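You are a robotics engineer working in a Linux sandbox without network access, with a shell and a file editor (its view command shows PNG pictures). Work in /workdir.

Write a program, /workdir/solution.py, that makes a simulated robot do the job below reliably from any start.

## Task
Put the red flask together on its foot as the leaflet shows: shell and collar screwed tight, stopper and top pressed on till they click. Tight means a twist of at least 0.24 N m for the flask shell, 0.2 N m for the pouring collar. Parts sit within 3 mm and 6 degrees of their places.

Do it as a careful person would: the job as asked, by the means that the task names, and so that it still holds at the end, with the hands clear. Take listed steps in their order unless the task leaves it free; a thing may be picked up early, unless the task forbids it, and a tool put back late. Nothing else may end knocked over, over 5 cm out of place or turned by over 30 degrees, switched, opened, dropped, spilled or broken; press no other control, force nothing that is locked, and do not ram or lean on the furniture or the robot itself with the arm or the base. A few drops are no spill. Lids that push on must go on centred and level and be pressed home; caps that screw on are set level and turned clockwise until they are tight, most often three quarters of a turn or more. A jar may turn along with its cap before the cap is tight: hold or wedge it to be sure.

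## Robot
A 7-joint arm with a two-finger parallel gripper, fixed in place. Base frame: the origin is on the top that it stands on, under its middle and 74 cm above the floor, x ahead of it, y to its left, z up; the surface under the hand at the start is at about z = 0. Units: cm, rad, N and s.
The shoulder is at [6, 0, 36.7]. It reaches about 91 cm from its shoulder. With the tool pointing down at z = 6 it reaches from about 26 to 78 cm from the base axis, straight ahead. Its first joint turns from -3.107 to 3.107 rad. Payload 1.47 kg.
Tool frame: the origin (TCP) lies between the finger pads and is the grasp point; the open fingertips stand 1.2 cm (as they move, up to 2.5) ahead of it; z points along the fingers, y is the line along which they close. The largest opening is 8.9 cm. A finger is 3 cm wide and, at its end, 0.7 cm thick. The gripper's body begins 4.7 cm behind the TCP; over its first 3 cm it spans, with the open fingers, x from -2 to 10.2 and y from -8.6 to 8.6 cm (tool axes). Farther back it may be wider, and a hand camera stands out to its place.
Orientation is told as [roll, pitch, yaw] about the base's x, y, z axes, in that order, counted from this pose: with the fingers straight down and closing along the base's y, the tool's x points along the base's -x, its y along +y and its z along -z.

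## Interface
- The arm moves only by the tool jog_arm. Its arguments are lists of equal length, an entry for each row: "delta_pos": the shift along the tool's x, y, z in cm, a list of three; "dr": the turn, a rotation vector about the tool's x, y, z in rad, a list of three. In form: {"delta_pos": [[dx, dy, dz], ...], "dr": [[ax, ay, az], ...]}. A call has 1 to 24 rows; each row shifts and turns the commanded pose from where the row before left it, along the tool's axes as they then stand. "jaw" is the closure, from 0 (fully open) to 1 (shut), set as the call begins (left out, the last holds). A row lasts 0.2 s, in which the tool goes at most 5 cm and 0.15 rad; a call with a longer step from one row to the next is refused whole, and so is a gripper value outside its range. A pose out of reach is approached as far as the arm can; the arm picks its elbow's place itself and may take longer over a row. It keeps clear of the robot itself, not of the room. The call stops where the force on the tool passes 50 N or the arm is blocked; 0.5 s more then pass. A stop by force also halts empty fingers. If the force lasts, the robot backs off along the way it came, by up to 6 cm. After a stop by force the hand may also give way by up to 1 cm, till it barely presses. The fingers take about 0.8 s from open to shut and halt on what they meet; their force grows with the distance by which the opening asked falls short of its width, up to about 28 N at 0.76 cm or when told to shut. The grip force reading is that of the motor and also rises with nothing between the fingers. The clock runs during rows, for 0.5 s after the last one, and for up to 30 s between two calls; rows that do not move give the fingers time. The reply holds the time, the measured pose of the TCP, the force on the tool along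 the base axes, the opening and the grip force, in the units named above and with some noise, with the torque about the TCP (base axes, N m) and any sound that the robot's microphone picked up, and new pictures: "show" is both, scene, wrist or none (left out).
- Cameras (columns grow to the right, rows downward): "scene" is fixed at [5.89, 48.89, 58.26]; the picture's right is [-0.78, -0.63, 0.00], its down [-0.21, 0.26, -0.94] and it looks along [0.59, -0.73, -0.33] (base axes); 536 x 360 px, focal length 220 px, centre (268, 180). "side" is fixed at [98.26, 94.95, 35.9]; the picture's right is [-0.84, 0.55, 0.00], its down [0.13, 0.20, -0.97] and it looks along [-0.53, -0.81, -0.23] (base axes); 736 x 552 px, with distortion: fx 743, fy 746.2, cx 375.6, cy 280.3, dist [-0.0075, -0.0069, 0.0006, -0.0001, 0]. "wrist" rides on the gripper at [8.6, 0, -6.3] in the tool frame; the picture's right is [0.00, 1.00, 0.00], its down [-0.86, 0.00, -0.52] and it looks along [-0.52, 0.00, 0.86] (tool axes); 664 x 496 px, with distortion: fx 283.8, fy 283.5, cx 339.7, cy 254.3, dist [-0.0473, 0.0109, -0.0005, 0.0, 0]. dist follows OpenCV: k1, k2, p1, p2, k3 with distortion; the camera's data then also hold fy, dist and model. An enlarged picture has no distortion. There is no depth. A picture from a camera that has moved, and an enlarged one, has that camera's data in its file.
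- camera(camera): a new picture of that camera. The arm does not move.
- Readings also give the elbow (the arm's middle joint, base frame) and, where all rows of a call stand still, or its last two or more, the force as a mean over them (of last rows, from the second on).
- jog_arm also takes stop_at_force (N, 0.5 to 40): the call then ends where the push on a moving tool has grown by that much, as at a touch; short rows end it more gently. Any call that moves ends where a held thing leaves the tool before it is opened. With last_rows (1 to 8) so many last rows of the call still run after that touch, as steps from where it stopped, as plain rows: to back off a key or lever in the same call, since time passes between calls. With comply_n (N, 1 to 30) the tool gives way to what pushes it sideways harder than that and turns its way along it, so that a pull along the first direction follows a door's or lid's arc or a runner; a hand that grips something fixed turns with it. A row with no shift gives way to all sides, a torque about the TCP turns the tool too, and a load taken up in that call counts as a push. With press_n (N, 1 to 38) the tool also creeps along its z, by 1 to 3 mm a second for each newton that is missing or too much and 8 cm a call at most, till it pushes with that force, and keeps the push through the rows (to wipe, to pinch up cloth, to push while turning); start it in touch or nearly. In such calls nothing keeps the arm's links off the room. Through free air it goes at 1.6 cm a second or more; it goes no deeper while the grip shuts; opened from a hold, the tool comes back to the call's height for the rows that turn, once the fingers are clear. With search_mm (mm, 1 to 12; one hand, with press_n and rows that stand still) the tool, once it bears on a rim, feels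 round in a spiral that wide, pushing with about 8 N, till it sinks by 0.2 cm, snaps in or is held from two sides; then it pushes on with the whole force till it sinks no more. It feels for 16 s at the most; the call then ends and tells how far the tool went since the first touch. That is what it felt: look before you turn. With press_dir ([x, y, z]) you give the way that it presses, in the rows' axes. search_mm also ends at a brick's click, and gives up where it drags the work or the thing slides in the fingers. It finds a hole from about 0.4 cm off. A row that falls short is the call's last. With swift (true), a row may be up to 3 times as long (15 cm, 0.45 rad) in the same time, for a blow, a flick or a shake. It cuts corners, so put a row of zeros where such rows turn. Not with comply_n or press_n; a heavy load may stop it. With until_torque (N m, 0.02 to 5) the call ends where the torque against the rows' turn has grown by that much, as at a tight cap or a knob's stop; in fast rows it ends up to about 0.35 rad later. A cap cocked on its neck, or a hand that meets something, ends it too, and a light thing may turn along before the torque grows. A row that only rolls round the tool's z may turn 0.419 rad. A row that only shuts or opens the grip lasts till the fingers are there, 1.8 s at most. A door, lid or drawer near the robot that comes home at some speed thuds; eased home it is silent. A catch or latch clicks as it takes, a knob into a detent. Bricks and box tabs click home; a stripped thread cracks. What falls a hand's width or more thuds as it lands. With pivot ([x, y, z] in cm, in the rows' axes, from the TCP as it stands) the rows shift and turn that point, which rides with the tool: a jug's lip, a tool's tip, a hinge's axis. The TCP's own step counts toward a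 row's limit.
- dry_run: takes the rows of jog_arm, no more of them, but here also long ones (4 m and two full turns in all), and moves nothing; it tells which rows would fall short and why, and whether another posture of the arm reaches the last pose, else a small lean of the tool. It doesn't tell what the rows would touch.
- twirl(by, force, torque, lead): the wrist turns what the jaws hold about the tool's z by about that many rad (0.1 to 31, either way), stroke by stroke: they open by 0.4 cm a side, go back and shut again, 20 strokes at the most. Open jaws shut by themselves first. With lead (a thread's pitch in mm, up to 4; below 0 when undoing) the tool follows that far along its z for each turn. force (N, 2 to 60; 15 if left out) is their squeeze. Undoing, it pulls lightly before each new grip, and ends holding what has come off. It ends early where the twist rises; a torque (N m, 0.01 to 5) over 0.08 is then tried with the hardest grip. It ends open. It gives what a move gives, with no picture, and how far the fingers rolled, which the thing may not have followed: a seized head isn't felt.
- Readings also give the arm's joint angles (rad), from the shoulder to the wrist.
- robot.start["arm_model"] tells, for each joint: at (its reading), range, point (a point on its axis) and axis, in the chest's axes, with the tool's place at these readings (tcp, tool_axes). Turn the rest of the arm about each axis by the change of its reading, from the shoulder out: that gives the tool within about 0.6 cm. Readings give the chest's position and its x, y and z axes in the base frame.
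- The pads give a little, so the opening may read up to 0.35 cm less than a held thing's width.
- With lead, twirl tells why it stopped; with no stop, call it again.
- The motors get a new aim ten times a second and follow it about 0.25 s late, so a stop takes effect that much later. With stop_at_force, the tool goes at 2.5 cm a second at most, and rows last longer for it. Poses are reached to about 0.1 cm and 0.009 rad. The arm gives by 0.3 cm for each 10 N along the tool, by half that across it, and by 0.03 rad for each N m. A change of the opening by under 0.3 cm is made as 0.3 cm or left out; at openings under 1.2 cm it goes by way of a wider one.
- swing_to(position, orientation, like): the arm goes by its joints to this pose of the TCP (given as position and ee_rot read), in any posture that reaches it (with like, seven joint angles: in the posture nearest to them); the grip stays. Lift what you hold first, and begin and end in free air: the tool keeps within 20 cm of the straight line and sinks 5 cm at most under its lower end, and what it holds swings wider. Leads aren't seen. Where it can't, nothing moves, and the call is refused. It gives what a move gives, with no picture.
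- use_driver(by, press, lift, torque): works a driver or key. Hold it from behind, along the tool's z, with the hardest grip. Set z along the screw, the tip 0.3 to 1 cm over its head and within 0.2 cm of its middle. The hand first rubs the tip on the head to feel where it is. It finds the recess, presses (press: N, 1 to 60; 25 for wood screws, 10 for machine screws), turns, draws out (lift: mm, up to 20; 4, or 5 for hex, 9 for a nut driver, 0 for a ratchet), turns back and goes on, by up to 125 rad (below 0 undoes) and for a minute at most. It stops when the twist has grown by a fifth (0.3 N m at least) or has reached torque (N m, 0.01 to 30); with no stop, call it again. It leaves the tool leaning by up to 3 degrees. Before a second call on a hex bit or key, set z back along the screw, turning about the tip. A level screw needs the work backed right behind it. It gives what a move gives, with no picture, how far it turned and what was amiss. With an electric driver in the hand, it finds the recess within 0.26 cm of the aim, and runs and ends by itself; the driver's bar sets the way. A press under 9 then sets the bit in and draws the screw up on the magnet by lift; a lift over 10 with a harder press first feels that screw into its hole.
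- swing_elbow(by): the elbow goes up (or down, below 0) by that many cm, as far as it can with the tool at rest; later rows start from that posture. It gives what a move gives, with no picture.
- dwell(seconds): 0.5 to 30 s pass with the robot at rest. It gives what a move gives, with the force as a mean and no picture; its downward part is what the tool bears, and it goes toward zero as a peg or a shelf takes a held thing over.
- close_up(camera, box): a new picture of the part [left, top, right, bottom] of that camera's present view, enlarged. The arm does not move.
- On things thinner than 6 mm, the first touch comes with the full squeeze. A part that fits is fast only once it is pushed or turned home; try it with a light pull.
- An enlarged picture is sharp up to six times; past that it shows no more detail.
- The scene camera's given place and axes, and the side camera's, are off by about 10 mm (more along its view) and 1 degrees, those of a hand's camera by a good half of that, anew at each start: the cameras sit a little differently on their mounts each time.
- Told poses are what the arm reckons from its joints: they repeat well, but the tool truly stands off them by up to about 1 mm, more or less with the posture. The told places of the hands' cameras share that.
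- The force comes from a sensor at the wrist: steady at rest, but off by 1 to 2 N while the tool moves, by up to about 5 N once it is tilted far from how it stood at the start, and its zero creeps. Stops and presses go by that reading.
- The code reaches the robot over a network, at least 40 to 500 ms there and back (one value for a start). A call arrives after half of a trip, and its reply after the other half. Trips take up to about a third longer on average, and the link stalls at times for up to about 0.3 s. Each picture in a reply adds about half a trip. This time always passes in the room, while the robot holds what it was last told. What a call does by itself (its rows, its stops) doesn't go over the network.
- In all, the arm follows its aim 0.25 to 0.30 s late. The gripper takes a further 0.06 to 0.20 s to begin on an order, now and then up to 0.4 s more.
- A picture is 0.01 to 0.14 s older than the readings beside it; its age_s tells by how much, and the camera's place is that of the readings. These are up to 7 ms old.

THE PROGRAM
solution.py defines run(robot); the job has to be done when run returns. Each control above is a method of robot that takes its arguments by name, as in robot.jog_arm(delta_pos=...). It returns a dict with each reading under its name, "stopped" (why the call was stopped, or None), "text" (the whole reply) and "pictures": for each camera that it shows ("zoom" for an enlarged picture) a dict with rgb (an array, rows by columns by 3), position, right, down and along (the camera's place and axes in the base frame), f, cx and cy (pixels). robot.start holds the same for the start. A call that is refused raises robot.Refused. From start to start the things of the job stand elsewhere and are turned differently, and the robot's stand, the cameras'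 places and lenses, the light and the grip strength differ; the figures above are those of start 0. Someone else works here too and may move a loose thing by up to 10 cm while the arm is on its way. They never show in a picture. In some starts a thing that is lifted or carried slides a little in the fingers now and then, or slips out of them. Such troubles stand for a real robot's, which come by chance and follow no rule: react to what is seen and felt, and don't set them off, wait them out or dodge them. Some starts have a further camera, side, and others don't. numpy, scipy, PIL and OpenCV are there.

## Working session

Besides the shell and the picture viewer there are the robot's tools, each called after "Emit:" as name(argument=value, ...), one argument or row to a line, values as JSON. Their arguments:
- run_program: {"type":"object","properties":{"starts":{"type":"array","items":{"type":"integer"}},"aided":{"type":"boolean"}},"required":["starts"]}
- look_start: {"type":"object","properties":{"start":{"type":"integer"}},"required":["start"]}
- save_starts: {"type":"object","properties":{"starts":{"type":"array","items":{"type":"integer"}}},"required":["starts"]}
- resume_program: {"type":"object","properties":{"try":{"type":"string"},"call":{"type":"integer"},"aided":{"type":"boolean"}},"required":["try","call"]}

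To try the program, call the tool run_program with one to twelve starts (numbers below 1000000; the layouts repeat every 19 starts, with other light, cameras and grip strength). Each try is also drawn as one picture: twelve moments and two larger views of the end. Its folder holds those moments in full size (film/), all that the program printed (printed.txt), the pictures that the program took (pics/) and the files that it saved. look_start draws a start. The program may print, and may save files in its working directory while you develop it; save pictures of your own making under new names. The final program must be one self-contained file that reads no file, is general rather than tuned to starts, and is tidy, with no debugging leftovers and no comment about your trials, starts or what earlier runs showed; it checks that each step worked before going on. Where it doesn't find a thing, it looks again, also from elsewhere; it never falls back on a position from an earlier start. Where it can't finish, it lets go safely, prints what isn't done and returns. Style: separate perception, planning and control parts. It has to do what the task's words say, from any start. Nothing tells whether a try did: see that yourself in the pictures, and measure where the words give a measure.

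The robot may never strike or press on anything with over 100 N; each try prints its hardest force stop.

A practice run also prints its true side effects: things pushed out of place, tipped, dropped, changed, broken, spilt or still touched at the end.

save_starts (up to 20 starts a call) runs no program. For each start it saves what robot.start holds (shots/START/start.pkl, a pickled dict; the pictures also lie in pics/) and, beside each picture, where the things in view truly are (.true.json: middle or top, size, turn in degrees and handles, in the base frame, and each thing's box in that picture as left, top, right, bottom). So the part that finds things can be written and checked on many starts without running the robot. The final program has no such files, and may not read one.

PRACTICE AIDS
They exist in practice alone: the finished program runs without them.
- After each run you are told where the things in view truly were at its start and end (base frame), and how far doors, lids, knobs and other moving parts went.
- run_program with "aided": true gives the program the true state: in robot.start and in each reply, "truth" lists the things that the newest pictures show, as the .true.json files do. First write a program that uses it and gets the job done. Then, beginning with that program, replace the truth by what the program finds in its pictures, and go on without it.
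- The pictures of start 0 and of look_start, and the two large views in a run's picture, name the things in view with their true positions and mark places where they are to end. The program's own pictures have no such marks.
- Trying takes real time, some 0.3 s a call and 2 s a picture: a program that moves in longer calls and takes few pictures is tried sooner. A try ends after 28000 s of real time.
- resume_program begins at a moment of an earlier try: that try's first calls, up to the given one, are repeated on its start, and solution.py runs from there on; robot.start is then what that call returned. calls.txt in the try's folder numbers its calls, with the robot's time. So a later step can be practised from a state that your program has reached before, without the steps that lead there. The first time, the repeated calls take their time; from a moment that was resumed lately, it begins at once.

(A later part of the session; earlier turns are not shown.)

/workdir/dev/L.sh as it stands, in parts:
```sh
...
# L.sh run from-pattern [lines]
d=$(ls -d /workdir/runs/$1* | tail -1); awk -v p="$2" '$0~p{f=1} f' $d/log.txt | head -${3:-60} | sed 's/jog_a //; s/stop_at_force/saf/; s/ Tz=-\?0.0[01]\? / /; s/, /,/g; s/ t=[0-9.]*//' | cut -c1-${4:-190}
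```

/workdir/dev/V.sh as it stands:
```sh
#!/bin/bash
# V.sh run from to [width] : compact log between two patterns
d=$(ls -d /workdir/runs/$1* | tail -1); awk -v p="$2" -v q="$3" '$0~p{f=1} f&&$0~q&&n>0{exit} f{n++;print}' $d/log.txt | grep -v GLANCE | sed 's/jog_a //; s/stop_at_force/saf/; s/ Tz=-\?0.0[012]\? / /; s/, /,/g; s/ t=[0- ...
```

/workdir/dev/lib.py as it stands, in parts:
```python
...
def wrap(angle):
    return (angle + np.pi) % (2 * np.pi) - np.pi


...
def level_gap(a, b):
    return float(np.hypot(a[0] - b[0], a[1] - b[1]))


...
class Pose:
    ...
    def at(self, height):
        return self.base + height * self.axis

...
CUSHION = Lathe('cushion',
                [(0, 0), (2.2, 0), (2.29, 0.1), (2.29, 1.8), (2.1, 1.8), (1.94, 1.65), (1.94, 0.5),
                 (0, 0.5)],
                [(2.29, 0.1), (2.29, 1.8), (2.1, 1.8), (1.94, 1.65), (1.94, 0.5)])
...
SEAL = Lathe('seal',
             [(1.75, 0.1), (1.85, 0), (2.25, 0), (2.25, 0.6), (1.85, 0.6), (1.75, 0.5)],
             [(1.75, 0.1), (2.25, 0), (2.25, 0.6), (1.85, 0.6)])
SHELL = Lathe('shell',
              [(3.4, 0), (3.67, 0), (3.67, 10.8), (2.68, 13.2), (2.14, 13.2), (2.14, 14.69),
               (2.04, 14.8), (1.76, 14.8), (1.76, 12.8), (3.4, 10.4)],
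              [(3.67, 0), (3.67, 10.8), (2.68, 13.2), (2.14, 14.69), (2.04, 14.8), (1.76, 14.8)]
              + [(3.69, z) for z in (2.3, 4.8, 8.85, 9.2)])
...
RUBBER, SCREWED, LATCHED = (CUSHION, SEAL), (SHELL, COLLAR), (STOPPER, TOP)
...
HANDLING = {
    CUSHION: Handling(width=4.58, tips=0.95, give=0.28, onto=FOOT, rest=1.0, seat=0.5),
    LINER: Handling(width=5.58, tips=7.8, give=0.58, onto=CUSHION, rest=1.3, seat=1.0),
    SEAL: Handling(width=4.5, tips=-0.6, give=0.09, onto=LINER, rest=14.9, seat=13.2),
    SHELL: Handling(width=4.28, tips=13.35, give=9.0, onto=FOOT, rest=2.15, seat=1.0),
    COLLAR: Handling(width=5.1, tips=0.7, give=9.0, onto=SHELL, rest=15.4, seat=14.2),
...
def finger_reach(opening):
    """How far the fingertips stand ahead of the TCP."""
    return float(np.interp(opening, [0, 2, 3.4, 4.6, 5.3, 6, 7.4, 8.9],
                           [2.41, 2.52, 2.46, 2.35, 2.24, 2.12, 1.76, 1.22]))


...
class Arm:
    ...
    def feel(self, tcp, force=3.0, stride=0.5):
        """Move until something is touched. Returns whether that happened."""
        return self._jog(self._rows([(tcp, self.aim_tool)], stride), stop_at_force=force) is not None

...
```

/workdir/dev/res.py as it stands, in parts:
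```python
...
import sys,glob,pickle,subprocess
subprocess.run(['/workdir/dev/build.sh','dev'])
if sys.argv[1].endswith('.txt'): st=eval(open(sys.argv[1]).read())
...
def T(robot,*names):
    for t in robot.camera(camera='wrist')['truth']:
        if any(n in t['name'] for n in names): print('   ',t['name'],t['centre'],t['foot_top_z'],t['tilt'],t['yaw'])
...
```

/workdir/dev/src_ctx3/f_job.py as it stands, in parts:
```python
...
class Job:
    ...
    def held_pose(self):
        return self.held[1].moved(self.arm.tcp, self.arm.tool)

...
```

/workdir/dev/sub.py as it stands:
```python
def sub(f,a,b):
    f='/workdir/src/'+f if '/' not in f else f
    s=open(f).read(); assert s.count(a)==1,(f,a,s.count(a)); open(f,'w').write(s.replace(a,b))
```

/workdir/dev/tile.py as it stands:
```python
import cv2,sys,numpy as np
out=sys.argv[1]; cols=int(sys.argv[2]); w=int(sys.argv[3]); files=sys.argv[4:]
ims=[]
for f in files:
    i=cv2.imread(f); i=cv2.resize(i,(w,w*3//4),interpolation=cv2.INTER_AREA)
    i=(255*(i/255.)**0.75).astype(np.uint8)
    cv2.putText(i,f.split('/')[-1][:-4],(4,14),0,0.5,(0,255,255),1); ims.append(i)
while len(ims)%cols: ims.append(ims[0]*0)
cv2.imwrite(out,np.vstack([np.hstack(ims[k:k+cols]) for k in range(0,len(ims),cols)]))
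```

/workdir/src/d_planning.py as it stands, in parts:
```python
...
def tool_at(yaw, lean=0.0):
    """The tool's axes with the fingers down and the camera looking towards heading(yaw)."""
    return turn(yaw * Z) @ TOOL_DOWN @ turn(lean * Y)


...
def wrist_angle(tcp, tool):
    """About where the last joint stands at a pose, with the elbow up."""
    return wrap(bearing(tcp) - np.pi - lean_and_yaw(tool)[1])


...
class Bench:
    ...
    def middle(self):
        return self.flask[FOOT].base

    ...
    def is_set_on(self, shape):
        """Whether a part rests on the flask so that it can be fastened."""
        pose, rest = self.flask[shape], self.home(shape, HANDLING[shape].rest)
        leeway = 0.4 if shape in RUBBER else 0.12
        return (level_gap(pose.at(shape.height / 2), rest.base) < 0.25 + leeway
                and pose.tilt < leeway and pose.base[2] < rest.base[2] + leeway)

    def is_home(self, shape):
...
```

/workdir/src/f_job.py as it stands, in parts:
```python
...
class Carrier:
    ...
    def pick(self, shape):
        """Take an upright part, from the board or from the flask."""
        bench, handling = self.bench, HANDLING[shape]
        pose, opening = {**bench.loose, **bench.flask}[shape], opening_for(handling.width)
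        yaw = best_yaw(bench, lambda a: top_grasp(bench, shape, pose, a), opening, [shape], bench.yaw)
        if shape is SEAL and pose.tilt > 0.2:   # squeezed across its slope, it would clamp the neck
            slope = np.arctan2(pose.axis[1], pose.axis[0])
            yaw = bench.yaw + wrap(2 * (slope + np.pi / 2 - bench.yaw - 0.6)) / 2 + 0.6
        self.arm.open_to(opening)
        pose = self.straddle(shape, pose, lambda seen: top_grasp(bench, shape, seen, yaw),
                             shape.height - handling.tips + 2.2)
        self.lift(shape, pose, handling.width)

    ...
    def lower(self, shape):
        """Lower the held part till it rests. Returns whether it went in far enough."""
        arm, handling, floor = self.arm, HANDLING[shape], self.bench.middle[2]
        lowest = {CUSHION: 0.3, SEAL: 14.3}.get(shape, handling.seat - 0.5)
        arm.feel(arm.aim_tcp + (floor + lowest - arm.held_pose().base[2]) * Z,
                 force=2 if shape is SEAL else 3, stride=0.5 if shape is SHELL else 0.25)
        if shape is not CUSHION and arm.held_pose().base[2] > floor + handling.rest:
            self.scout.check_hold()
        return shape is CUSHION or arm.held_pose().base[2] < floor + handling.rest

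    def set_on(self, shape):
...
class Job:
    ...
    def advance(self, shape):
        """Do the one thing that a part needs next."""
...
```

```bash
cd /workdir && grep -v GLANCE runs/032_start16/log.txt | sed 's/jog_a //; s/stop_at_force/saf/; s/ Tz=-\?0.0[01]\? / /; s/, /,/g; s/ t=[0-9.]*//' | cut -c1-200 | head -70; cat runs/032_start16/printed.txt; ls runs/032_start16
```

```text
== pick seal (call 0)
1 jaw=0.27 n=1 p=[49.23,11.92,22.52] e=[-0.003,0.005,-0.803] F=[0.2,-0.3,0.1] w=6.48 g=0.0 j7=-2.046
2 n=24 p=[50.38,11.12,23.0] e=[-0.007,-0.248,2.621] F=[0.1,-0.3,0.3] w=6.48 g=0.0 j7=0.613
3 n=13 p=[51.01,10.76,22.99] e=[0.386,0.007,1.01] F=[-0.1,-0.4,0.0] Tz=-0.02 w=6.48 g=0.2 j7=2.14
5 n=1 p=[51.0,10.74,21.71] e=[0.386,0.005,1.014] F=[0.5,-0.3,0.0] w=6.48 g=0.1 j7=2.129
   FIT@6 seal 0.74 ev 67 base [49.16,11.88,16.56] axis [0.321,-0.199,0.926] moved [0.07,0.02,-0.03] err [-0.04,0.02,0.13] tilt 22
7 n=1 p=[50.96,10.66,21.84] e=[0.384,0.006,1.014] F=[0.4,-0.5,0.0] Tz=-0.02 w=6.48 g=0.0 j7=2.129
8 n=1 p=[51.0,10.76,21.7] e=[0.393,-0.004,1.014] F=[0.2,-0.3,0.2] w=6.48 g=0.0 j7=2.119
9 saf=4 n=7 p=[49.89,11.48,18.59] e=[0.393,-0.005,1.014] F=[0.4,-0.1,0.3] w=6.48 g=0.0 j7=2.11
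   FIT@10 seal 0.66 ev 49 base [49.13,11.86,16.52] axis [0.321,-0.199,0.926] moved [0.04,0.01,0.04] err [-0.08,0.0,0.1] tilt 22
11 n=1 p=[49.83,11.39,18.53] e=[0.393,-0.005,1.014] F=[0.2,-0.1,0.1] w=6.48 g=0.0 j7=2.108
12 dwell seconds=0.5 p=[49.83,11.4,18.54] e=[0.393,-0.005,1.014] F=[0.4,-0.3,-0.1] w=6.48 g=0.0 j7=2.108
13 jaw=0.5 n=1 p=[49.84,11.39,18.56] e=[0.393,-0.005,1.014] F=[0.5,-0.2,0.4] w=4.48 g=1.8 j7=2.108
14 jaw=0.44 n=1 p=[49.84,11.39,18.55] e=[0.393,-0.005,1.014] F=[0.4,-0.1,-0.2] w=4.96 g=0.0 j7=2.108
15 jaw=0.5 n=1 p=[49.85,11.39,18.57] e=[0.391,-0.005,1.014] F=[0.8,-0.3,0.3] w=4.45 g=2.5 j7=2.108
16 dwell seconds=0.5 p=[49.85,11.39,18.57] e=[0.392,-0.005,1.014] F=[0.6,-0.4,0.5] w=4.45 g=2.2 j7=2.108
17 n=7 p=[49.88,11.42,20.43] e=[0.391,-0.005,1.014] F=[0.2,-0.6,0.0] Tz=-0.04 w=4.4 g=0.6 j7=2.121
   FIT@18 seal 0.60 ev 39 base [49.05,11.78,18.53] axis [0.331,-0.182,0.926] moved [0.15,0.09,-0.12] err [-0.06,-0.17,0.31] tilt 22
== set_on seal (call 20)
21 n=24 p=[49.58,11.65,21.42] e=[-0.075,-0.195,2.964] F=[0.4,-0.5,-0.1] w=4.4 g=0.9 j7=0.318
22 n=24 p=[49.2,11.81,21.09] e=[-0.035,0.028,-1.513] F=[0.3,-0.6,0.1] w=4.4 g=0.8 j7=-1.367
23 n=9 p=[49.13,11.9,20.64] e=[0.009,-0.019,-0.787] F=[0.3,-0.5,0.3] w=4.4 g=1.0 j7=-2.023
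   FIT@24 seal 0.61 ev 39 base [49.09,12.03,18.55] axis [0.003,-0.008,1.0] moved [0.02,-0.07,-0.01] err [-0.11,0.23,0.25] tilt 1
25 n=2 p=[49.19,11.95,19.62] e=[0.007,-0.026,-0.789] F=[0.6,-0.4,0.1] w=4.4 g=0.8 j7=-1.998
26 n=1 p=[49.21,11.82,19.61] e=[0.009,-0.026,-0.789] F=[0.4,-0.3,-0.1] w=4.4 g=0.3 j7=-2.002
27 saf=2 n=3 p=[49.18,11.88,18.96] e=[0.007,-0.026,-0.789] F=[0.7,-0.8,0.8] w=4.4 g=1.1 j7=-1.991
28 jaw=0.4 n=1 p=[49.17,11.88,18.95] e=[0.007,-0.026,-0.789] F=[0.7,-0.5,0.0] Tz=0.02 w=5.31 g=0.0 j7=-1.991
29 n=2 p=[49.14,11.88,21.27] e=[0.003,0.003,-0.787] F=[0.7,-0.4,0.1] w=5.31 g=0.0 j7=-2.051
   FIT@30 seal 0.28 ev -24 base [49.06,12.04,16.41] axis [0.094,-0.145,0.985] moved [0.09,-0.04,0.46] err [-0.02,0.19,0.01] tilt 22
   FIT@30 seal 0.54 ev 22 base [49.06,12.07,16.62] axis [0.211,-0.3,0.93] moved [0.05,-0.06,0.26] err [0.03,0.18,0.2] tilt 22
== fasten seal  (call 31)
32 jaw=0.57 n=1 p=[49.16,11.87,21.25] e=[0.004,0.004,-0.789] F=[0.6,-0.4,0.1] w=3.81 g=0.0 j7=-2.049
33 n=1 p=[49.15,12.01,21.25] e=[0.003,0.002,-0.787] F=[0.7,-0.4,0.1] w=3.81 g=0.1 j7=-2.046
34 n=1 p=[49.15,12.0,21.25] e=[0.003,0.004,-0.789] F=[0.6,-0.2,0.3] w=3.81 g=0.0 j7=-2.046
35 dwell seconds=0.5 p=[49.15,11.99,21.25] e=[0.003,0.004,-0.789] F=[0.7,-0.3,0.2] w=3.81 g=0.1 j7=-2.046
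36 saf=2 n=12 p=[49.18,11.99,19.44] e=[0.002,0.004,-0.789] F=[0.5,-0.2,-0.2] w=3.81 g=0.0 j7=-2.028 TOUCH
37 n=1 p=[49.22,11.98,19.33] e=[0.002,0.004,-0.789] F=[0.2,-0.4,2.4] w=3.84 g=0.3 j7=-2.026
38 n=1 p=[49.16,11.94,19.24] e=[0.002,0.004,-0.789] F=[0.2,-0.2,2.8] w=3.84 g=0.4 j7=-2.028
39 n=1 p=[49.25,11.97,19.19] e=[0.002,0.004,-0.789] F=[-0.3,-0.5,6.5] w=3.84 g=0.9 j7=-2.026
40 n=1 p=[49.27,11.99,19.14] e=[0.002,0.004,-0.787] F=[-0.8,-0.4,9.5] w=3.92 g=2.6 j7=-2.025
41 n=1 p=[49.24,11.96,19.11] e=[0.002,0.004,-0.787] F=[-1.0,-0.3,11.1] w=3.97 g=3.2 j7=-2.026
42 n=1 p=[49.27,11.94,19.03] e=[0.002,0.004,-0.787] F=[-1.6,-0.4,14.7] Tz=0.02 w=4.08 g=5.2 j7=-2.026
43 n=1 p=[49.29,11.96,18.96] e=[-0.002,0.0,-0.785] F=[-1.5,-0.8,17.1] w=4.08 g=6.9 j7=-2.018
44 n=1 p=[49.25,11.97,18.93] e=[0.0,-0.002,-0.785] F=[-1.1,-0.9,18.3] Tz=0.02 w=4.08 g=6.7 j7=-2.019
45 n=1 p=[49.21,11.93,18.88] e=[0.002,-0.002,-0.786] F=[-1.5,-0.7,21.3] Tz=0.02 w=4.19 g=9.5 j7=-2.019
46 n=1 p=[49.26,11.95,18.83] e=[0.002,-0.002,-0.786] F=[-2.3,-0.8,24.0] Tz=0.02 w=4.24 g=11.2 j7=-2.019
47 n=1 p=[49.24,11.97,18.76] e=[0.003,-0.003,-0.786] F=[-2.7,-1.4,26.7] Tz=0.03 w=4.35 g=12.6 j7=-2.018
48 n=5 p=[49.13,11.97,18.83] e=[-0.002,0.003,-0.788] F=[0.5,-0.2,-0.2] w=3.76 g=0.1 j7=-2.019 stopped in row 5: the held thing left the tool; the commanded pose is now the measured one
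49 n=1 p=[49.2,11.89,18.81] e=[0.0,0.002,-0.788] F=[0.3,-0.4,-0.2] w=3.76 g=0.1 j7=-2.021
50 n=3 p=[49.21,11.91,20.39] e=[0.0,0.002,-0.788] F=[0.4,-0.3,-0.1] w=3.76 g=0.0 j7=-2.037
   -> fasten True
== check_seat seal (call 50)
51 n=1 p=[49.2,11.9,21.0] e=[0.0,0.002,-0.788] F=[0.5,-0.3,-0.1] w=3.76 g=0.1 j7=-2.044
   FIT@52 seal 0.43 ev 2 base [49.24,11.93,15.66] axis [-0.056,0.106,0.993] moved [-0.04,0.02,0.03] err [0.02,0.16,-0.74] tilt 21
   FIT@52 seal 0.26 ev -18 base [49.2,11.96,16.26] axis [0.094,-0.307,0.947] moved [-0.18,0.02,0.36] err [0.03,0.07,-0.15] tilt 21
   FIT@52 seal 0.46 ev 6 base [49.38,11.8,15.81] axis [-0.108,-0.28,0.954] moved [-0.29,-0.03,-0.11] err [0.15,-0.09,-0.61] tilt 21
   FIT@52 seal 0.34 ev -10 base [49.17,11.94,15.58] axis [0.133,-0.092,0.987] moved [-0.06,-0.0,0.12] err [0.01,0.11,-0.83] tilt 21
   FIT@52 seal 0.37 ev -5 base [49.17,11.88,15.51] axis [0.097,0.131,0.987] moved [-0.05,0.01,0.19] err [-0.0,0.12,-0.89] tilt 21
   FIT@52 seal 0.43 ev 3 base [49.23,11.85,15.65] axis [-0.017,0.188,0.982] moved [-0.03,0.02,0.05] err [0.03,0.11,-0.75] tilt 21
   FIT@52 seal 0.43 ev 3 base [49.27,11.9,15.6] axis [-0.086,0.109,0.99] moved [-0.01,0.0,0.1] err [0.05,0.13,-0.81] tilt 21
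   FIT@52 seal 0.72 ev 50 base [49.29,11.98,16.45] axis [-0.237,-0.271,0.933] moved [-0.02,0.01,-0.75] err [0.02,0.1,0.03] tilt 21
   -> check_seat False
cpu 3.889406579
    glass liner [49.0, 11.9, 10.2] [3.4, 17.1] 0 -68.0
    neck seal [49.2, 11.9, 18.5] [17.2, 19.8] 22 -133.0
    glass liner [49.0, 11.9, 10.2] [3.4, 17.1] 0 -68.0
    neck seal [49.1, 11.8, 16.7] [15.5, 17.9] 22 124.0
    glass liner [49.3, 11.9, 10.2] [3.4, 17.1] 0 -69.0
    neck seal [49.2, 11.8, 16.7] [15.3, 18.0] 21 121.0
calls.txt
film
film.png
fit_006_000.jpg
fit_010_001.jpg
fit_018_002.jpg
fit_024_003.jpg
fit_030_004.jpg
fit_030_005.jpg
fit_052_006.jpg
fit_052_007.jpg
fit_052_008.jpg
fit_052_009.jpg
fit_052_010.jpg
fit_052_011.jpg
fit_052_012.jpg
fit_052_013.jpg
fits.pkl
log.txt
pics
printed.txt
solution.py
states.pkl
```

```bash
cd /workdir && dev/V.sh 030_start16 "== pick seal" "== pick shell" 190 | head -90
```

```text
== pick seal (call 109)
110 jaw=0.27 n=1 p=[49.12,11.91,21.01] e=[0.002,-0.002,-0.81] F=[0.4,-0.1,-0.2] w=6.48 g=0.1
111 n=7 p=[61.1,31.02,22.98] e=[-0.002,-0.002,-0.81] F=[0.1,0.0,-0.1] w=6.48 g=0.1
113 n=4 p=[61.07,30.98,8.7] e=[-0.002,-0.002,-0.808] F=[0.2,-0.2,-0.1] w=6.48 g=0.0
   FIT@114 seal 0.72 ev 68 base [60.71,31.35,3.51] axis [0.0,0.0,1.0] moved [0.36,-0.05,0.01] err [0.01,0.15,0.11] tilt 0
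115 n=1 p=[60.81,31.27,8.63] e=[-0.002,-0.002,-0.81] F=[0.3,-0.4,-0.1] w=6.48 g=0.1
116 n=1 p=[60.76,31.34,8.61] e=[-0.002,-0.002,-0.799] F=[0.0,-0.2,-0.1] w=6.48 g=0.1
117 saf=4 n=7 p=[60.73,31.34,5.25] e=[-0.002,-0.002,-0.801] F=[0.2,-0.5,0.1] w=6.48 g=0.0
   FIT@118 seal 0.65 ev 53 base [60.71,31.33,3.52] axis [0.0,0.0,1.0] moved [-0.02,-0.02,-0.01] err [0.01,0.13,0.12] tilt 0
119 dwell seconds=0.5 p=[60.72,31.33,5.26] e=[-0.002,-0.002,-0.801] F=[0.0,-0.4,0.2] w=6.48 g=0.1
120 jaw=0.5 n=1 p=[60.71,31.33,5.25] e=[-0.002,-0.002,-0.801] F=[0.2,-0.4,-0.1] w=4.45 g=0.8
121 dwell seconds=0.5 p=[60.71,31.33,5.25] e=[-0.002,-0.002,-0.801] F=[-0.1,-0.4,0.2] w=4.45 g=1.1
122 n=7 p=[60.72,31.32,7.03] e=[-0.002,-0.002,-0.801] F=[0.2,-0.4,-0.2] w=4.45 g=0.3
   FIT@123 seal 0.65 ev 48 base [60.77,31.35,5.25] axis [0.007,0.01,1.0] moved [-0.02,0.06,0.06] err [0.08,0.05,0.05] tilt 1
== set_on seal (call 124)
125 n=22 p=[49.21,11.78,20.32] e=[0.007,0.0,-0.801] F=[0.2,0.0,0.0] w=4.4 g=0.1
   FIT@126 seal 0.18 ev -46 base [48.98,12.29,17.96] axis [0.071,-0.068,0.995] moved [0.54,0.11,0.58] err [-0.3,0.47,1.56] tilt 22
!! set_on Mishap('it is not seen in the fingers')
== let_go (call 126)
== put_down (call 126)
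127 n=18 p=[51.44,26.5,6.54] e=[0.002,0.0,-0.801] F=[0.1,-0.1,0.0] w=4.4 g=0.0
128 saf=2.5 n=12 p=[51.45,26.6,4.82] e=[0.004,0.0,-0.801] F=[0.2,-0.3,0.0] w=4.4 g=0.3 TOUCH
129 jaw=0.34 n=1 p=[51.45,26.6,4.81] e=[0.004,0.0,-0.801] F=[0.0,-0.2,0.1] w=5.89 g=0.1
130 jaw=0.17 n=1 p=[51.45,26.6,4.81] e=[0.004,0.0,-0.801] F=[0.2,-0.3,0.0] w=7.39 g=0.1
131 n=10 p=[51.44,26.54,23.1] e=[0.004,0.0,-0.801] F=[0.1,-0.4,0.0] w=7.39 g=0.1
== locate seal (call 131)
132 jaw=0.0 n=1 p=[51.44,26.54,23.08] e=[0.004,0.0,-0.801] F=[0.3,-0.6,-0.1] w=8.88 g=0.1
133 n=10 p=[37.69,3.42,32.47] e=[0.005,0.0,-0.801] F=[0.1,-0.4,-0.2] w=8.88 g=0.0
135 n=8 p=[57.81,22.96,32.42] e=[0.004,0.0,-0.799] F=[0.4,-0.3,0.2] w=8.88 g=0.1
137 n=4 p=[47.73,13.16,32.45] e=[0.007,0.0,-0.801] F=[0.3,-0.5,0.3] w=8.88 g=0.1
== likely_places seal   (call 138)
   PLACES [(60.7,31.0,2.5,0.0,0.0,1.0),(35.1,-2.2,2.5,0.0,0.0,1.0),(40.9,-1.2,3.5,0.0,0.0,1.0),(18.9,-3.0,2.5,0.0,0.0,1.0),(53.7,7.6,3.5,0.0,0.0,1.0)]
   FIT@139 seal 0.25 ev -35 base [61.44,31.35,2.5] axis [0.0,0.0,1.0] moved [-0.21,0.76,-0.01] err [12.14,19.55,-13.9] tilt 22
   FIT@140 seal 0.15 ev -58 base [35.29,-2.0,2.49] axis [0.0,0.0,1.0] moved [0.06,0.26,0.01] err [-14.01,-13.8,-13.91] tilt 22
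   FIT@141 seal 0.17 ev -54 base [40.93,-1.24,3.49] axis [0.0,0.0,1.0] moved [0.0,-0.02,-0.0] err [-8.37,-13.04,-12.91] tilt 22
   FIT@142 seal 0.20 ev -47 base [18.93,-3.04,2.49] axis [0.0,0.0,1.0] moved [-0.0,-0.02,-0.0] err [-30.37,-14.84,-13.91] tilt 22
   FIT@143 seal 0.00 ev -0 base [53.74,7.57,3.49] axis [0.0,0.0,1.0] moved [0.0,0.0,0.0] err [4.44,-4.23,-12.91] tilt 22
144 n=9 p=[60.8,30.89,22.96] e=[0.0,0.0,-0.801] F=[0.5,-0.5,0.1] w=8.88 g=0.1
   FIT@145 seal 0.26 ev -35 base [60.91,31.06,2.48] axis [0.0,0.0,1.0] moved [-0.06,0.18,0.01] err [11.61,19.26,-13.92] tilt 22
146 n=11 p=[35.24,-2.37,22.93] e=[0.009,0.0,-0.801] F=[0.5,-0.7,0.3] w=8.88 g=0.0
   FIT@147 seal 0.14 ev -63 base [35.24,-2.46,2.49] axis [0.0,0.0,1.0] moved [-0.23,-0.09,-0.0] err [-14.06,-14.26,-13.91] tilt 22
148 n=2 p=[41.11,-1.27,22.94] e=[0.002,0.0,-0.801] F=[0.3,-0.5,0.3] w=8.88 g=0.2
   FIT@149 seal 0.16 ev -57 base [41.62,-1.78,3.49] axis [0.0,0.0,1.0] moved [-0.87,0.1,-0.0] err [-7.68,-13.58,-12.91] tilt 22
150 n=6 p=[20.91,-3.02,22.94] e=[0.007,-0.002,-0.799] F=[0.3,-0.3,0.2] w=8.88 g=0.2 out of reach,approached as far as the arm can: row 6 (row 6: the arm would meet the robot's body; short by
   FIT@151 seal 0.18 ev -55 base [17.77,-1.94,2.48] axis [0.0,0.0,1.0] moved [1.6,-0.08,0.01] err [-31.53,-13.74,-13.92] tilt 22
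152 n=10 p=[53.81,7.59,22.79] e=[-0.007,0.007,-0.803] F=[0.3,-0.2,0.1] w=8.88 g=0.1
   FIT@153 seal 0.12 ev -21 base [52.6,8.84,3.48] axis [0.0,0.0,1.0] moved [1.7,0.06,0.02] err [3.3,-2.96,-12.92] tilt 22
== find_on_flask seal (call 153)
154 n=3 p=[49.23,11.95,22.52] e=[-0.004,0.005,-0.801] F=[0.2,-0.4,0.0] w=8.88 g=0.1
   FIT@155 seal 0.31 ev -17 base [49.29,11.94,15.76] axis [0.036,-0.088,0.995] moved [-0.06,0.06,-0.07] err [-0.0,0.11,-0.65] tilt 22
   FIT@155 seal 0.73 ev 56 base [49.2,11.94,16.52] axis [0.32,-0.199,0.926] moved [-0.08,0.02,-0.82] err [-0.0,0.08,0.1] tilt 22
== fasten seal  (call 155)
156 jaw=0.57 n=1 p=[49.23,11.9,22.5] e=[-0.003,0.005,-0.803] F=[0.1,-0.5,0.3] w=3.76 g=0.1
157 n=1 p=[49.21,11.93,22.71] e=[-0.002,-0.004,-0.803] F=[0.1,0.0,0.4] w=3.76 g=0.1
158 dwell seconds=0.5 p=[49.22,11.92,22.71] e=[-0.002,-0.004,-0.803] F=[0.0,-0.2,0.3] w=3.76 g=0.0
159 saf=2 n=17 p=[49.24,11.93,19.85] e=[-0.003,-0.002,-0.803] F=[0.2,-0.4,0.1] w=3.76 g=0.1 TOUCH
160 n=1 p=[49.13,11.95,19.68] e=[-0.002,-0.004,-0.803] F=[-0.1,-0.2,1.0] w=3.81 g=0.4
161 n=1 p=[49.26,11.97,19.67] e=[0.0,-0.004,-0.803] F=[-0.3,-0.3,3.9] w=3.81 g=0.4
162 n=1 p=[49.28,12.0,19.63] e=[0.002,-0.005,-0.803] F=[-0.5,-0.1,6.8] w=3.84 g=1.3
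163 n=1 p=[49.25,11.97,19.58] e=[0.005,-0.005,-0.801] F=[-0.5,0.0,8.7] w=3.87 g=2.1
164 n=1 p=[49.33,11.97,19.53] e=[0.007,-0.005,-0.801] F=[-0.8,-0.2,12.0] w=3.92 g=2.4
165 n=1 p=[49.33,11.97,19.5] e=[0.009,-0.007,-0.801] F=[-1.1,0.1,15.4] w=4.0 g=3.9
166 n=1 p=[49.25,11.98,19.5] e=[0.011,-0.007,-0.801] F=[-0.8,-0.3,17.1] w=4.0 g=4.0
167 n=1 p=[49.26,11.99,19.47] e=[0.012,-0.009,-0.801] F=[-1.0,-0.3,20.1] w=4.08 g=6.2
168 n=1 p=[49.34,11.95,19.47] e=[0.014,-0.011,-0.801] F=[-1.6,-0.2,23.2] w=4.13 g=6.5
169 n=1 p=[49.28,11.99,19.41] e=[0.016,-0.012,-0.801] F=[-1.2,-0.5,26.7] w=4.16 g=7.6
170 n=5 p=[49.21,11.94,19.49] e=[-0.002,-0.002,-0.803] F=[0.1,-0.4,1.1] w=3.92 g=2.7
171 n=3 p=[49.16,11.9,20.55] e=[-0.002,-0.004,-0.801] F=[0.4,-0.4,0.1] w=3.76 g=0.1 stopped in row 3: the held thing left the tool
172 n=1 p=[49.21,11.99,20.99] e=[-0.002,-0.003,-0.803] F=[0.4,-0.5,0.2] w=3.76 g=0.0
   -> fasten True
== check_seat seal (call 172)
   FIT@173 seal 0.33 ev -14 base [49.33,11.91,16.07] axis [-0.09,0.087,0.992] moved [-0.12,0.07,-0.38] err [-0.1,0.14,-0.23] tilt 19
   FIT@173 seal 0.69 ev 43 base [49.26,11.97,16.4] axis [0.271,-0.171,0.947] moved [-0.03,0.06,0.12] err [-0.05,0.11,0.09] tilt 19
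   -> check_seat False
== fasten seal  (call 173)
174 n=4 p=[49.22,11.96,20.97] e=[-0.003,-0.002,-2.377] F=[0.1,-0.2,0.2] w=3.76 g=0.1
175 jaw=0.57 n=1 p=[49.22,11.98,20.98] e=[-0.003,-0.002,-2.372] F=[0.2,-0.3,0.1] w=3.76 g=0.0
176 dwell seconds=0.5 p=[49.22,11.98,20.98] e=[-0.003,-0.002,-2.372] F=[0.1,-0.4,0.1] w=3.76 g=0.1
177 saf=2 n=11 p=[49.23,11.96,19.25] e=[-0.005,-0.002,-2.372] F=[0.4,-0.4,-1.1] w=3.84 g=1.1 TOUCH
178 n=1 p=[49.26,11.96,19.23] e=[-0.003,0.0,-2.372] F=[0.2,-0.3,1.4] w=3.84 g=1.6
179 n=1 p=[49.12,11.94,18.98] e=[-0.003,-0.002,-2.372] F=[0.9,0.0,2.1] w=3.84 g=1.7
180 n=1 p=[49.29,11.95,18.88] e=[-0.002,-0.002,-2.372] F=[0.2,-0.4,3.7] w=3.84 g=1.7
181 n=1 p=[49.3,11.97,18.84] e=[0.005,0.0,-2.372] F=[0.1,-1.0,6.1] w=3.84 g=1.8
182 n=1 p=[49.3,11.95,18.79] e=[0.009,0.002,-2.372] F=[0.1,-1.4,9.0] w=3.84 g=2.0
183 n=1 p=[49.27,11.9,18.75] e=[0.011,0.004,-2.372] F=[0.4,-1.4,10.6] w=3.87 g=2.1
184 n=1 p=[49.28,11.9,18.68] e=[0.012,0.005,-2.372] F=[0.6,-1.5,13.1] w=3.92 g=4.4
185 n=1 p=[49.31,11.9,18.61] e=[0.014,0.005,-2.374] F=[0.4,-2.1,15.2] w=3.97 g=4.8
186 n=1 p=[49.29,11.91,18.56] e=[0.016,0.007,-2.373] F=[0.5,-2.1,16.7] w=4.0 g=5.8
187 n=1 p=[49.3,11.99,18.51] e=[0.021,0.009,-2.374] F=[0.5,-2.7,19.7] w=4.08 g=7.6
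188 n=1 p=[49.35,11.95,18.44] e=[0.023,0.01,-2.374] F=[0.4,-2.9,23.1] w=4.13 g=8.8
```

```bash
cd /workdir && python3 dev/tile.py /tmp/t.jpg 3 520 runs/032_start16/fit_010_001.jpg runs/032_start16/fit_018_002.jpg runs/032_start16/fit_024_003.jpg runs/032_start16/fit_030_005.jpg && echo ok; cp /tmp/t.jpg /tmp/t1.jpg
```

```text
ok
```

View /tmp/t1.jpg

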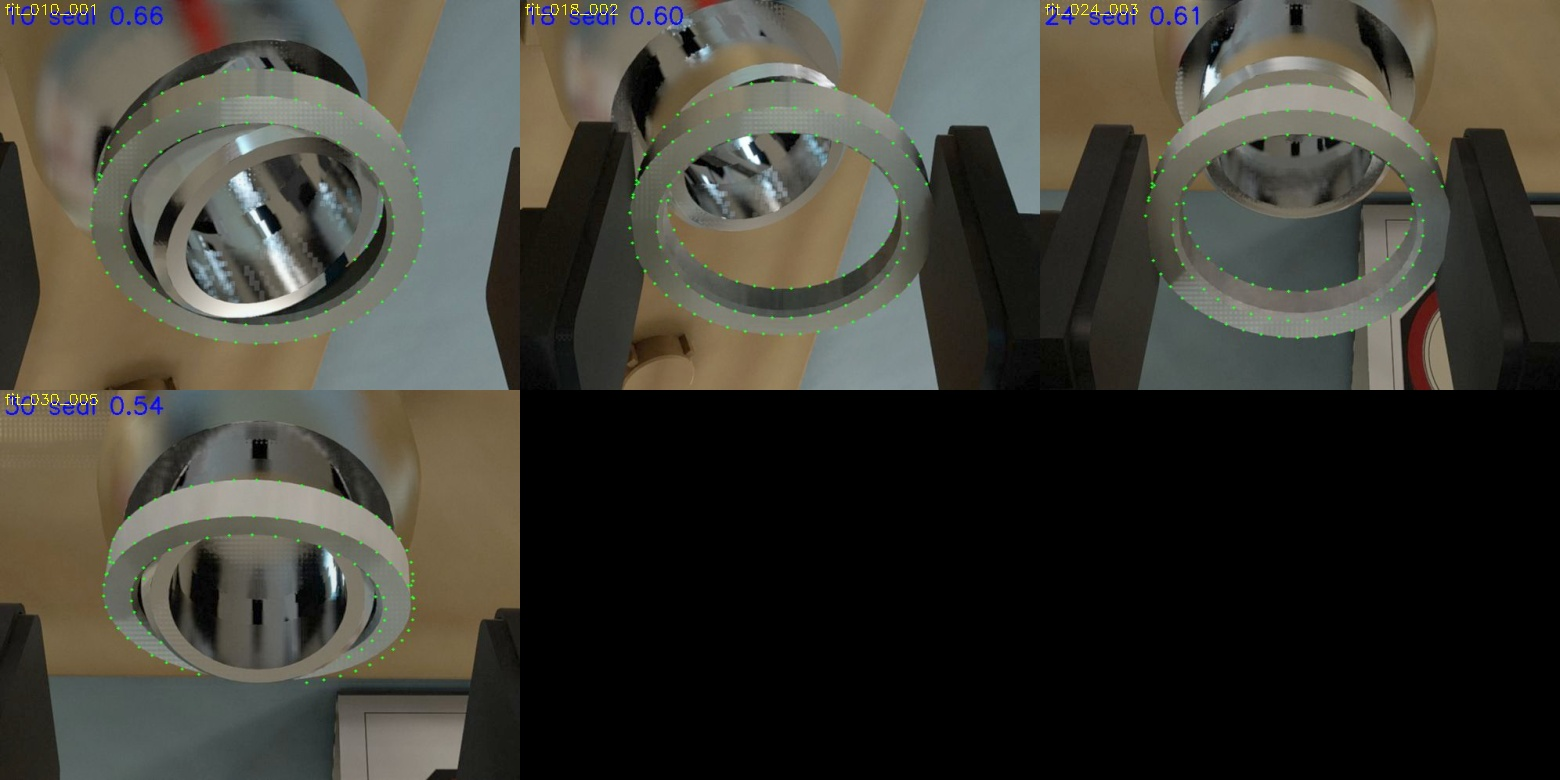

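```bash
cd /workdir && for d in runs/030_* runs/029_*; do echo -n "$(basename $d): "; awk '/== set_on seal/{f=1} f&&/== fasten/{exit} f' $d/log.txt | grep -E "FIT|stop_at" | sed 's/ev.*axis/ax/; s/moved.*err/err/; s/jog_a stop_at_force=2//; s/e=\[[^]]*\]//; s/t=[0-9.]* //; s/Tz.*g=/g=/; s/j7.*[0-9]//; s/, /,/g; s/FIT@[0-9]* seal//' | tr '\n' '|' | tr -s ' ' | cut -c1-260; echo; done
```

```text
030_start100:  0.62 ax [-0.001,0.004,1.0] err [0.03,0.07,0.04] tilt 1|123 n=3 p=[49.11,11.69,18.47] F=[0.2,0.5,0.9] g=1.4 | 0.68 ax [0.022,-0.011,1.0] err [0.05,0.04,0.05] tilt 1|

030_start101:  0.67 ax [0.002,0.0,1.0] err [0.02,0.05,0.07] tilt 0|121 n=4 p=[45.44,8.2,18.29] F=[-0.6,-0.2,1.4] g=1.8 | 0.75 ax [0.082,-0.114,0.99] err [0.04,0.05,0.01] tilt 8|

030_start102:  0.64 ax [0.003,-0.002,1.0] err [-0.03,-0.02,0.12] tilt 0|111 n=4 p=[56.25,11.64,18.66] F=[-0.3,-0.1,0.0] g=1.7 TOUCH| 0.71 ax [-0.002,-0.052,0.999] err [0.04,-0.02,0.08] tilt 3|

030_start103:  0.59 ax [-0.011,-0.009,1.0] err [0.05,0.08,-0.0] tilt 1|116 n=4 p=[48.99,19.08,18.78] F=[0.0,0.4,1.5] g=1.7 | 0.70 ax [-0.013,0.001,1.0] err [0.01,0.15,-0.03] tilt 1|

030_start104:  0.64 ax [-0.004,0.003,1.0] err [-0.04,0.02,-0.04] tilt 0|141 n=4 p=[49.06,4.67,18.44] F=[-0.2,0.1,-0.1] g=0.4 TOUCH| 0.70 ax [0.001,-0.005,1.0] err [0.01,0.03,-0.06] tilt 0|

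030_start105:  0.67 ax [0.005,-0.003,1.0] err [-0.09,0.09,-0.01] tilt 0|110 n=3 p=[52.49,15.35,18.49] F=[0.5,-0.1,-0.2] g=0.5 TOUCH| 0.72 ax [0.001,-0.002,1.0] err [0.03,0.1,-0.05] tilt 0|

030_start106:  0.61 ax [-0.002,-0.001,1.0] err [-0.08,-0.07,0.01] tilt 1|103 n=4 p=[48.97,11.53,18.4] F=[0.1,0.1,0.4] g=1.5 | 0.74 ax [0.086,-0.217,0.972] err [-0.04,-0.13,0.04] tilt 13|

030_start107:  0.66 ax [0.001,0.005,1.0] err [-0.04,0.06,0.08] tilt 1|111 n=4 p=[45.52,8.25,18.53] F=[-0.5,0.3,0.8] g=2.3 TOUCH| 0.70 ax [0.052,0.008,0.999] err [-0.02,0.02,-0.02] tilt 3|

030_start108:  0.67 ax [0.005,-0.006,1.0] err [-0.11,0.03,0.07] tilt 0|157 n=4 p=[49.01,4.57,18.44] F=[0.0,-0.2,0.2] g=1.8 | 0.77 ax [0.024,-0.045,0.999] err [-0.02,-0.01,0.05] tilt 3|

030_start16:  0.18 ax [0.071,-0.068,0.995] err [-0.3,0.47,1.56] tilt 22| 0.15 ax [-0.165,0.173,0.971] err [-0.44,0.64,2.16] tilt 22| 0.29 ax [0.163,-0.154,0.975] err [-0.27,0.51,1.29] tilt 22| 0.26 ax [0.047,-0.044,0.998] err [-0.34,0.34,0.26] tilt 22| 0.18 ax [-0.143,0.15

030_start46:  0.60 ax [-0.001,0.0,1.0] err [-0.12,0.1,0.07] tilt 0|119 n=3 p=[49.03,18.83,18.61] F=[0.0,-0.1,0.8] g=1.8 TOUCH| 0.67 ax [0.007,0.018,1.0] err [-0.09,0.06,0.05] tilt 1|

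030_start49:  0.60 ax [0.001,-0.006,1.0] err [-0.03,-0.03,0.13] tilt 0|108 n=3 p=[49.18,11.69,18.59] F=[-0.2,0.2,0.3] g=1.9 TOUCH| 0.65 ax [-0.001,-0.006,1.0] err [0.08,-0.08,0.03] tilt 0|

029_start14:  0.67 base [49.2,11.68,18.54] axis [0.0,-0.002,1.0] err [0.0,-0.02,0.04] tilt 0|258 n=4 p=[49.16,11.64,18.37] F=[-0.5,-1.1,0.7] g=1.3 | 0.72 base [49.13,11.65,15.64] axis [0.004,0.001,1.0] err [-0.07,-0.05,0.04] tilt 0|

029_start38:  0.61 base [49.13,18.81,18.43] axis [0.003,0.002,1.0] err [-0.07,0.11,0.03] tilt 0|116 n=4 p=[49.11,18.74,18.42] F=[0.4,0.3,0.4] g=2.3 TOUCH| 0.65 base [49.13,18.84,16.57] axis [0.06,-0.105,0.993] err [0.04,0.11,0.07] tilt 7|

029_start43:  0.63 base [49.07,11.87,18.44] axis [0.001,-0.001,1.0] err [-0.13,0.07,0.04] tilt 0|108 n=4 p=[49.26,11.72,18.46] F=[-0.2,-0.2,0.8] g=1.1 | 0.68 base [49.24,11.75,16.9] axis [-0.002,0.004,1.0] err [-0.06,0.05,-0.0] tilt 0|

029_start48:  0.65 base [52.46,15.49,18.41] axis [0.007,-0.003,1.0] err [-0.04,0.19,0.01] tilt 0|122 n=3 p=[52.48,15.4,18.45] F=[0.1,-0.3,0.7] g=1.7 | 0.72 base [52.56,15.49,16.7] axis [0.049,-0.082,0.995] err [-0.02,0.17,-0.0] tilt 5|
```

```bash
cd /workdir && cat > /tmp/p.py <<'E'
import sys; sys.path.insert(0,'/workdir/dev')
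from sub import sub
sub('f_job.py','''        arm, handling, floor = self.arm, HANDLING[shape], self.bench.middle[2]
        lowest = {CUSHION: 0.3, SEAL: 14.3}.get(shape, handling.seat - 0.5)
        arm.feel(arm.aim_tcp + (floor + lowest - arm.held_pose().base[2]) * Z,
                 force=2 if shape is SEAL else 3, stride=0.5 if shape is SHELL else 0.25)
''','''        arm, handling, floor = self.arm, HANDLING[shape], self.bench.middle[2]
        if shape is SEAL:   # too soft to be felt; the fingertips stop short of the liner's shoulder
            drop = arm.tcp[2] - finger_reach(arm.opening) - (floor + handling.seat + 0.5)
        else:
            drop = arm.held_pose().base[2] - (floor + handling.seat) + (0.2 if shape is CUSHION else 0.5)
        arm.feel(arm.aim_tcp - drop * Z, force=2 if shape is SEAL else 3,
                 stride=0.5 if shape is SHELL else 0.25)
''')
sub('f_job.py','''            slope = np.arctan2(pose.axis[1], pose.axis[0])
            yaw = bench.yaw + wrap(2 * (slope + np.pi / 2 - bench.yaw - 0.6)) / 2 + 0.6
''','''            yaw = min(np.arctan2(pose.axis[1], pose.axis[0]) + np.array([-0.5, 0.5]) * np.pi,
                      key=lambda a: abs(wrist_angle(pose.base, tool_at(a))))
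''')
sub('d_planning.py','''        leeway = 0.4 if shape in RUBBER else 0.12
        return (level_gap(pose.at(shape.height / 2), rest.base) < 0.25 + leeway
                and pose.tilt < leeway and pose.base[2] < rest.base[2] + leeway)
''','''        leeway = {CUSHION: 0.4, SEAL: 0.3}.get(shape, 0.12)
        return (level_gap(pose.at(shape.height / 2), rest.base) < 0.25 + leeway
                and pose.tilt < leeway and pose.base[2] < rest.base[2] + leeway)
''')
E
python3 /tmp/p.py && cat > /tmp/e3.py <<'E'
def experiment(job,robot):
    for k in range(6):
        try:
            job.advance(SEAL); T(robot,'seal','liner')
        except Mishap as e: print(e); break
        if SEAL not in job.to_do: break
E
python3 dev/res.py /tmp/st16.txt 0 /tmp/e3.py
```

```text
(no output)
```

Emit:
resume_program(
  try="030_start16",
  call=155,
  aided=true,
)

```text
start 16: the program ran to its end; ended at 281 s after 68 calls; force stops 0; side effects: none; picture: runs/033_start16/film.png
truly, at the start (base frame, cm): rubber cushion middle [54.0, 25.2, 3.3], turned -135.0 degrees; glass liner middle [44.4, -1.3, 9.3], turned -135.0 degrees; neck seal middle [60.7, 31.2, 3.7], turned -135.0 degrees; flask shell middle [36.6, -9.1, 9.8], turned -135.0 degrees; pouring collar middle [35.6, 7.6, 3.7], turned -135.0 degrees; flask stopper middle [29.2, 1.2, 4.2], turned -135.0 degrees; flask top middle [63.9, 21.0, 4.8], turned -135.0 degrees; flask foot middle [49.0, 11.8, 3.5], turned -135.0 degrees; flask board middle [49.0, 11.8, 1.8], turned -135.0 degrees
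truly, at the end (base frame, cm): rubber cushion middle [49.2, 11.9, 3.8], turned -158.0 degrees; glass liner middle [49.3, 11.9, 10.2], turned -68.0 degrees; neck seal middle [49.3, 12.0, 15.9], turned 35.0 degrees; flask shell middle [36.6, -9.1, 9.8], turned -135.0 degrees; pouring collar middle [35.6, 7.6, 3.7], turned -135.0 degrees; flask stopper middle [29.2, 1.2, 4.2], turned -135.0 degrees; flask top middle [63.9, 21.0, 4.8], turned -135.0 degrees; flask foot middle [49.1, 11.8, 3.5], turned -135.0 degrees; flask board middle [49.0, 11.8, 1.8], turned -135.0 degrees; flask leaflet middle [84.3, 10.7, 13.3], turned -135.0 degrees
    glass liner [49.2, 11.9, 10.2] [3.4, 17.1] 0 -68.0
    neck seal [49.2, 11.8, 16.7] [15.4, 17.9] 22 -59.0
    glass liner [49.2, 11.9, 10.2] [3.4, 17.1] 0 -68.0
    neck seal [49.1, 11.9, 15.9] [15.6, 16.2] 0 35.0
    glass liner [49.3, 11.9, 10.2] [3.4, 17.1] 0 -68.0
    neck seal [49.3, 12.0, 15.9] [15.6, 16.2] 0 35.0
```

```bash
cd /workdir && dev/V.sh 033_start16 "== pick seal" "== fasten" 190 | grep -v "dwell\|jaw" | head -60
```

```text
== pick seal (call 0)
2 n=14 p=[51.01,10.78,22.99] e=[-0.382,-0.005,-2.128] F=[0.1,-0.4,0.1] w=6.48 g=0.0
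4 n=1 p=[50.97,10.83,21.77] e=[-0.384,-0.004,-2.127] F=[0.0,-0.3,0.3] w=6.48 g=0.0
   FIT@5 seal 0.71 ev 62 base [49.25,11.88,16.5] axis [0.324,-0.201,0.925] moved [-0.02,0.07,-0.01] err [0.05,0.02,0.07] tilt 22
6 n=1 p=[51.04,10.73,21.69] e=[-0.393,-0.004,-2.127] F=[-0.1,-0.3,0.0] Tz=-0.03 w=6.48 g=0.0
7 saf=4 n=7 p=[50.03,11.41,18.53] e=[-0.393,-0.004,-2.127] F=[0.4,-0.4,0.2] w=6.48 g=0.1
   FIT@8 seal 0.68 ev 55 base [49.28,11.89,16.5] axis [0.327,-0.199,0.924] moved [0.02,0.02,-0.01] err [0.08,0.03,0.08] tilt 22
12 n=7 p=[49.97,11.4,20.4] e=[-0.391,-0.002,-2.128] F=[0.4,-0.5,0.0] w=4.4 g=0.2
   FIT@13 seal 0.58 ev 34 base [49.37,11.98,18.35] axis [0.309,-0.204,0.929] moved [0.15,0.08,-0.05] err [0.16,0.12,0.23] tilt 21
== set_on seal (call 14)
15 n=24 p=[49.34,11.73,20.97] e=[-0.017,0.012,-0.89] F=[0.3,-0.6,0.1] w=4.4 g=0.4
16 n=2 p=[49.28,11.82,20.79] e=[-0.012,-0.016,-0.784] F=[0.3,-0.1,0.2] w=4.4 g=0.5
   FIT@17 seal 0.60 ev 38 base [49.16,11.98,18.61] axis [-0.007,-0.003,1.0] moved [0.05,0.03,-0.03] err [-0.04,0.18,0.31] tilt 2
18 n=2 p=[49.35,11.72,19.8] e=[-0.021,-0.016,-0.785] F=[0.4,-0.2,0.0] w=4.4 g=0.5
19 saf=2 n=5 p=[49.31,11.72,18.49] e=[-0.021,-0.016,-0.785] F=[0.4,-0.3,0.3] w=4.4 g=0.5
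21 n=2 p=[49.31,11.69,20.71] e=[-0.005,-0.004,-0.785] F=[0.1,-0.6,0.0] w=5.28 g=0.1
   FIT@22 seal 0.30 ev -18 base [49.16,11.85,15.8] axis [0.085,0.031,0.996] moved [0.0,-0.02,0.51] err [-0.01,0.06,-0.6] tilt 22
   FIT@22 seal 0.71 ev 51 base [49.19,11.93,16.49] axis [0.238,-0.276,0.931] moved [-0.04,0.07,-0.17] err [0.06,0.05,0.07] tilt 22
== pick seal (call 23)
25 n=16 p=[50.5,10.38,22.94] e=[-0.368,-0.005,-2.431] F=[0.3,-0.5,-0.2] w=6.48 g=0.0
27 n=1 p=[50.46,10.32,21.7] e=[-0.368,-0.004,-2.431] F=[0.4,-0.3,0.1] w=6.48 g=0.1
   FIT@28 seal 0.73 ev 64 base [49.24,11.84,16.46] axis [0.243,-0.279,0.929] moved [-0.02,0.11,-0.02] err [0.12,-0.05,0.04] tilt 22
29 n=1 p=[50.6,10.19,21.7] e=[-0.375,-0.005,-2.431] F=[0.3,-0.6,0.1] w=6.48 g=0.0
30 saf=4 n=7 p=[49.75,11.14,18.51] e=[-0.375,-0.005,-2.431] F=[0.4,-0.2,-0.1] w=6.48 g=0.0
   FIT@31 seal 0.68 ev 54 base [49.22,11.86,16.43] axis [0.244,-0.279,0.929] moved [-0.0,-0.02,0.04] err [0.09,-0.02,0.01] tilt 22
32 n=1 p=[49.77,11.18,18.5] e=[-0.375,-0.005,-2.431] F=[0.6,-0.2,-0.3] Tz=0.03 w=6.48 g=0.0
36 n=7 p=[49.8,11.27,20.35] e=[-0.375,-0.004,-2.433] F=[0.4,-0.3,-0.1] w=4.45 g=1.1
   FIT@37 seal 0.62 ev 43 base [49.3,11.84,18.37] axis [0.235,-0.286,0.929] moved [0.06,0.06,-0.11] err [0.17,0.06,0.15] tilt 22
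== set_on seal (call 38)
39 n=24 p=[49.23,11.8,21.11] e=[-0.017,0.061,-1.092] F=[0.6,-0.2,-0.1] w=4.45 g=1.1
40 n=7 p=[49.14,11.94,20.62] e=[-0.002,-0.012,-0.782] F=[0.6,-0.2,0.1] w=4.45 g=1.6
   FIT@41 seal 0.61 ev 40 base [49.13,12.02,18.54] axis [0.002,0.006,1.0] moved [0.09,0.04,-0.05] err [-0.06,0.12,0.14] tilt 1
42 n=2 p=[49.16,11.82,19.64] e=[-0.002,-0.012,-0.784] F=[0.3,-0.4,-0.1] w=4.45 g=1.4
43 saf=2 n=5 p=[49.16,11.84,18.55] e=[-0.002,-0.012,-0.784] F=[0.2,-0.5,0.0] w=4.45 g=0.6
45 n=2 p=[49.16,11.87,20.91] e=[-0.004,-0.005,-0.783] F=[0.3,-0.3,-0.1] w=5.31 g=0.1
   FIT@46 seal 0.75 ev 53 base [49.16,12.0,15.71] axis [0.001,0.001,1.0] moved [0.06,0.06,0.76] err [0.06,0.1,0.11] tilt 0
```

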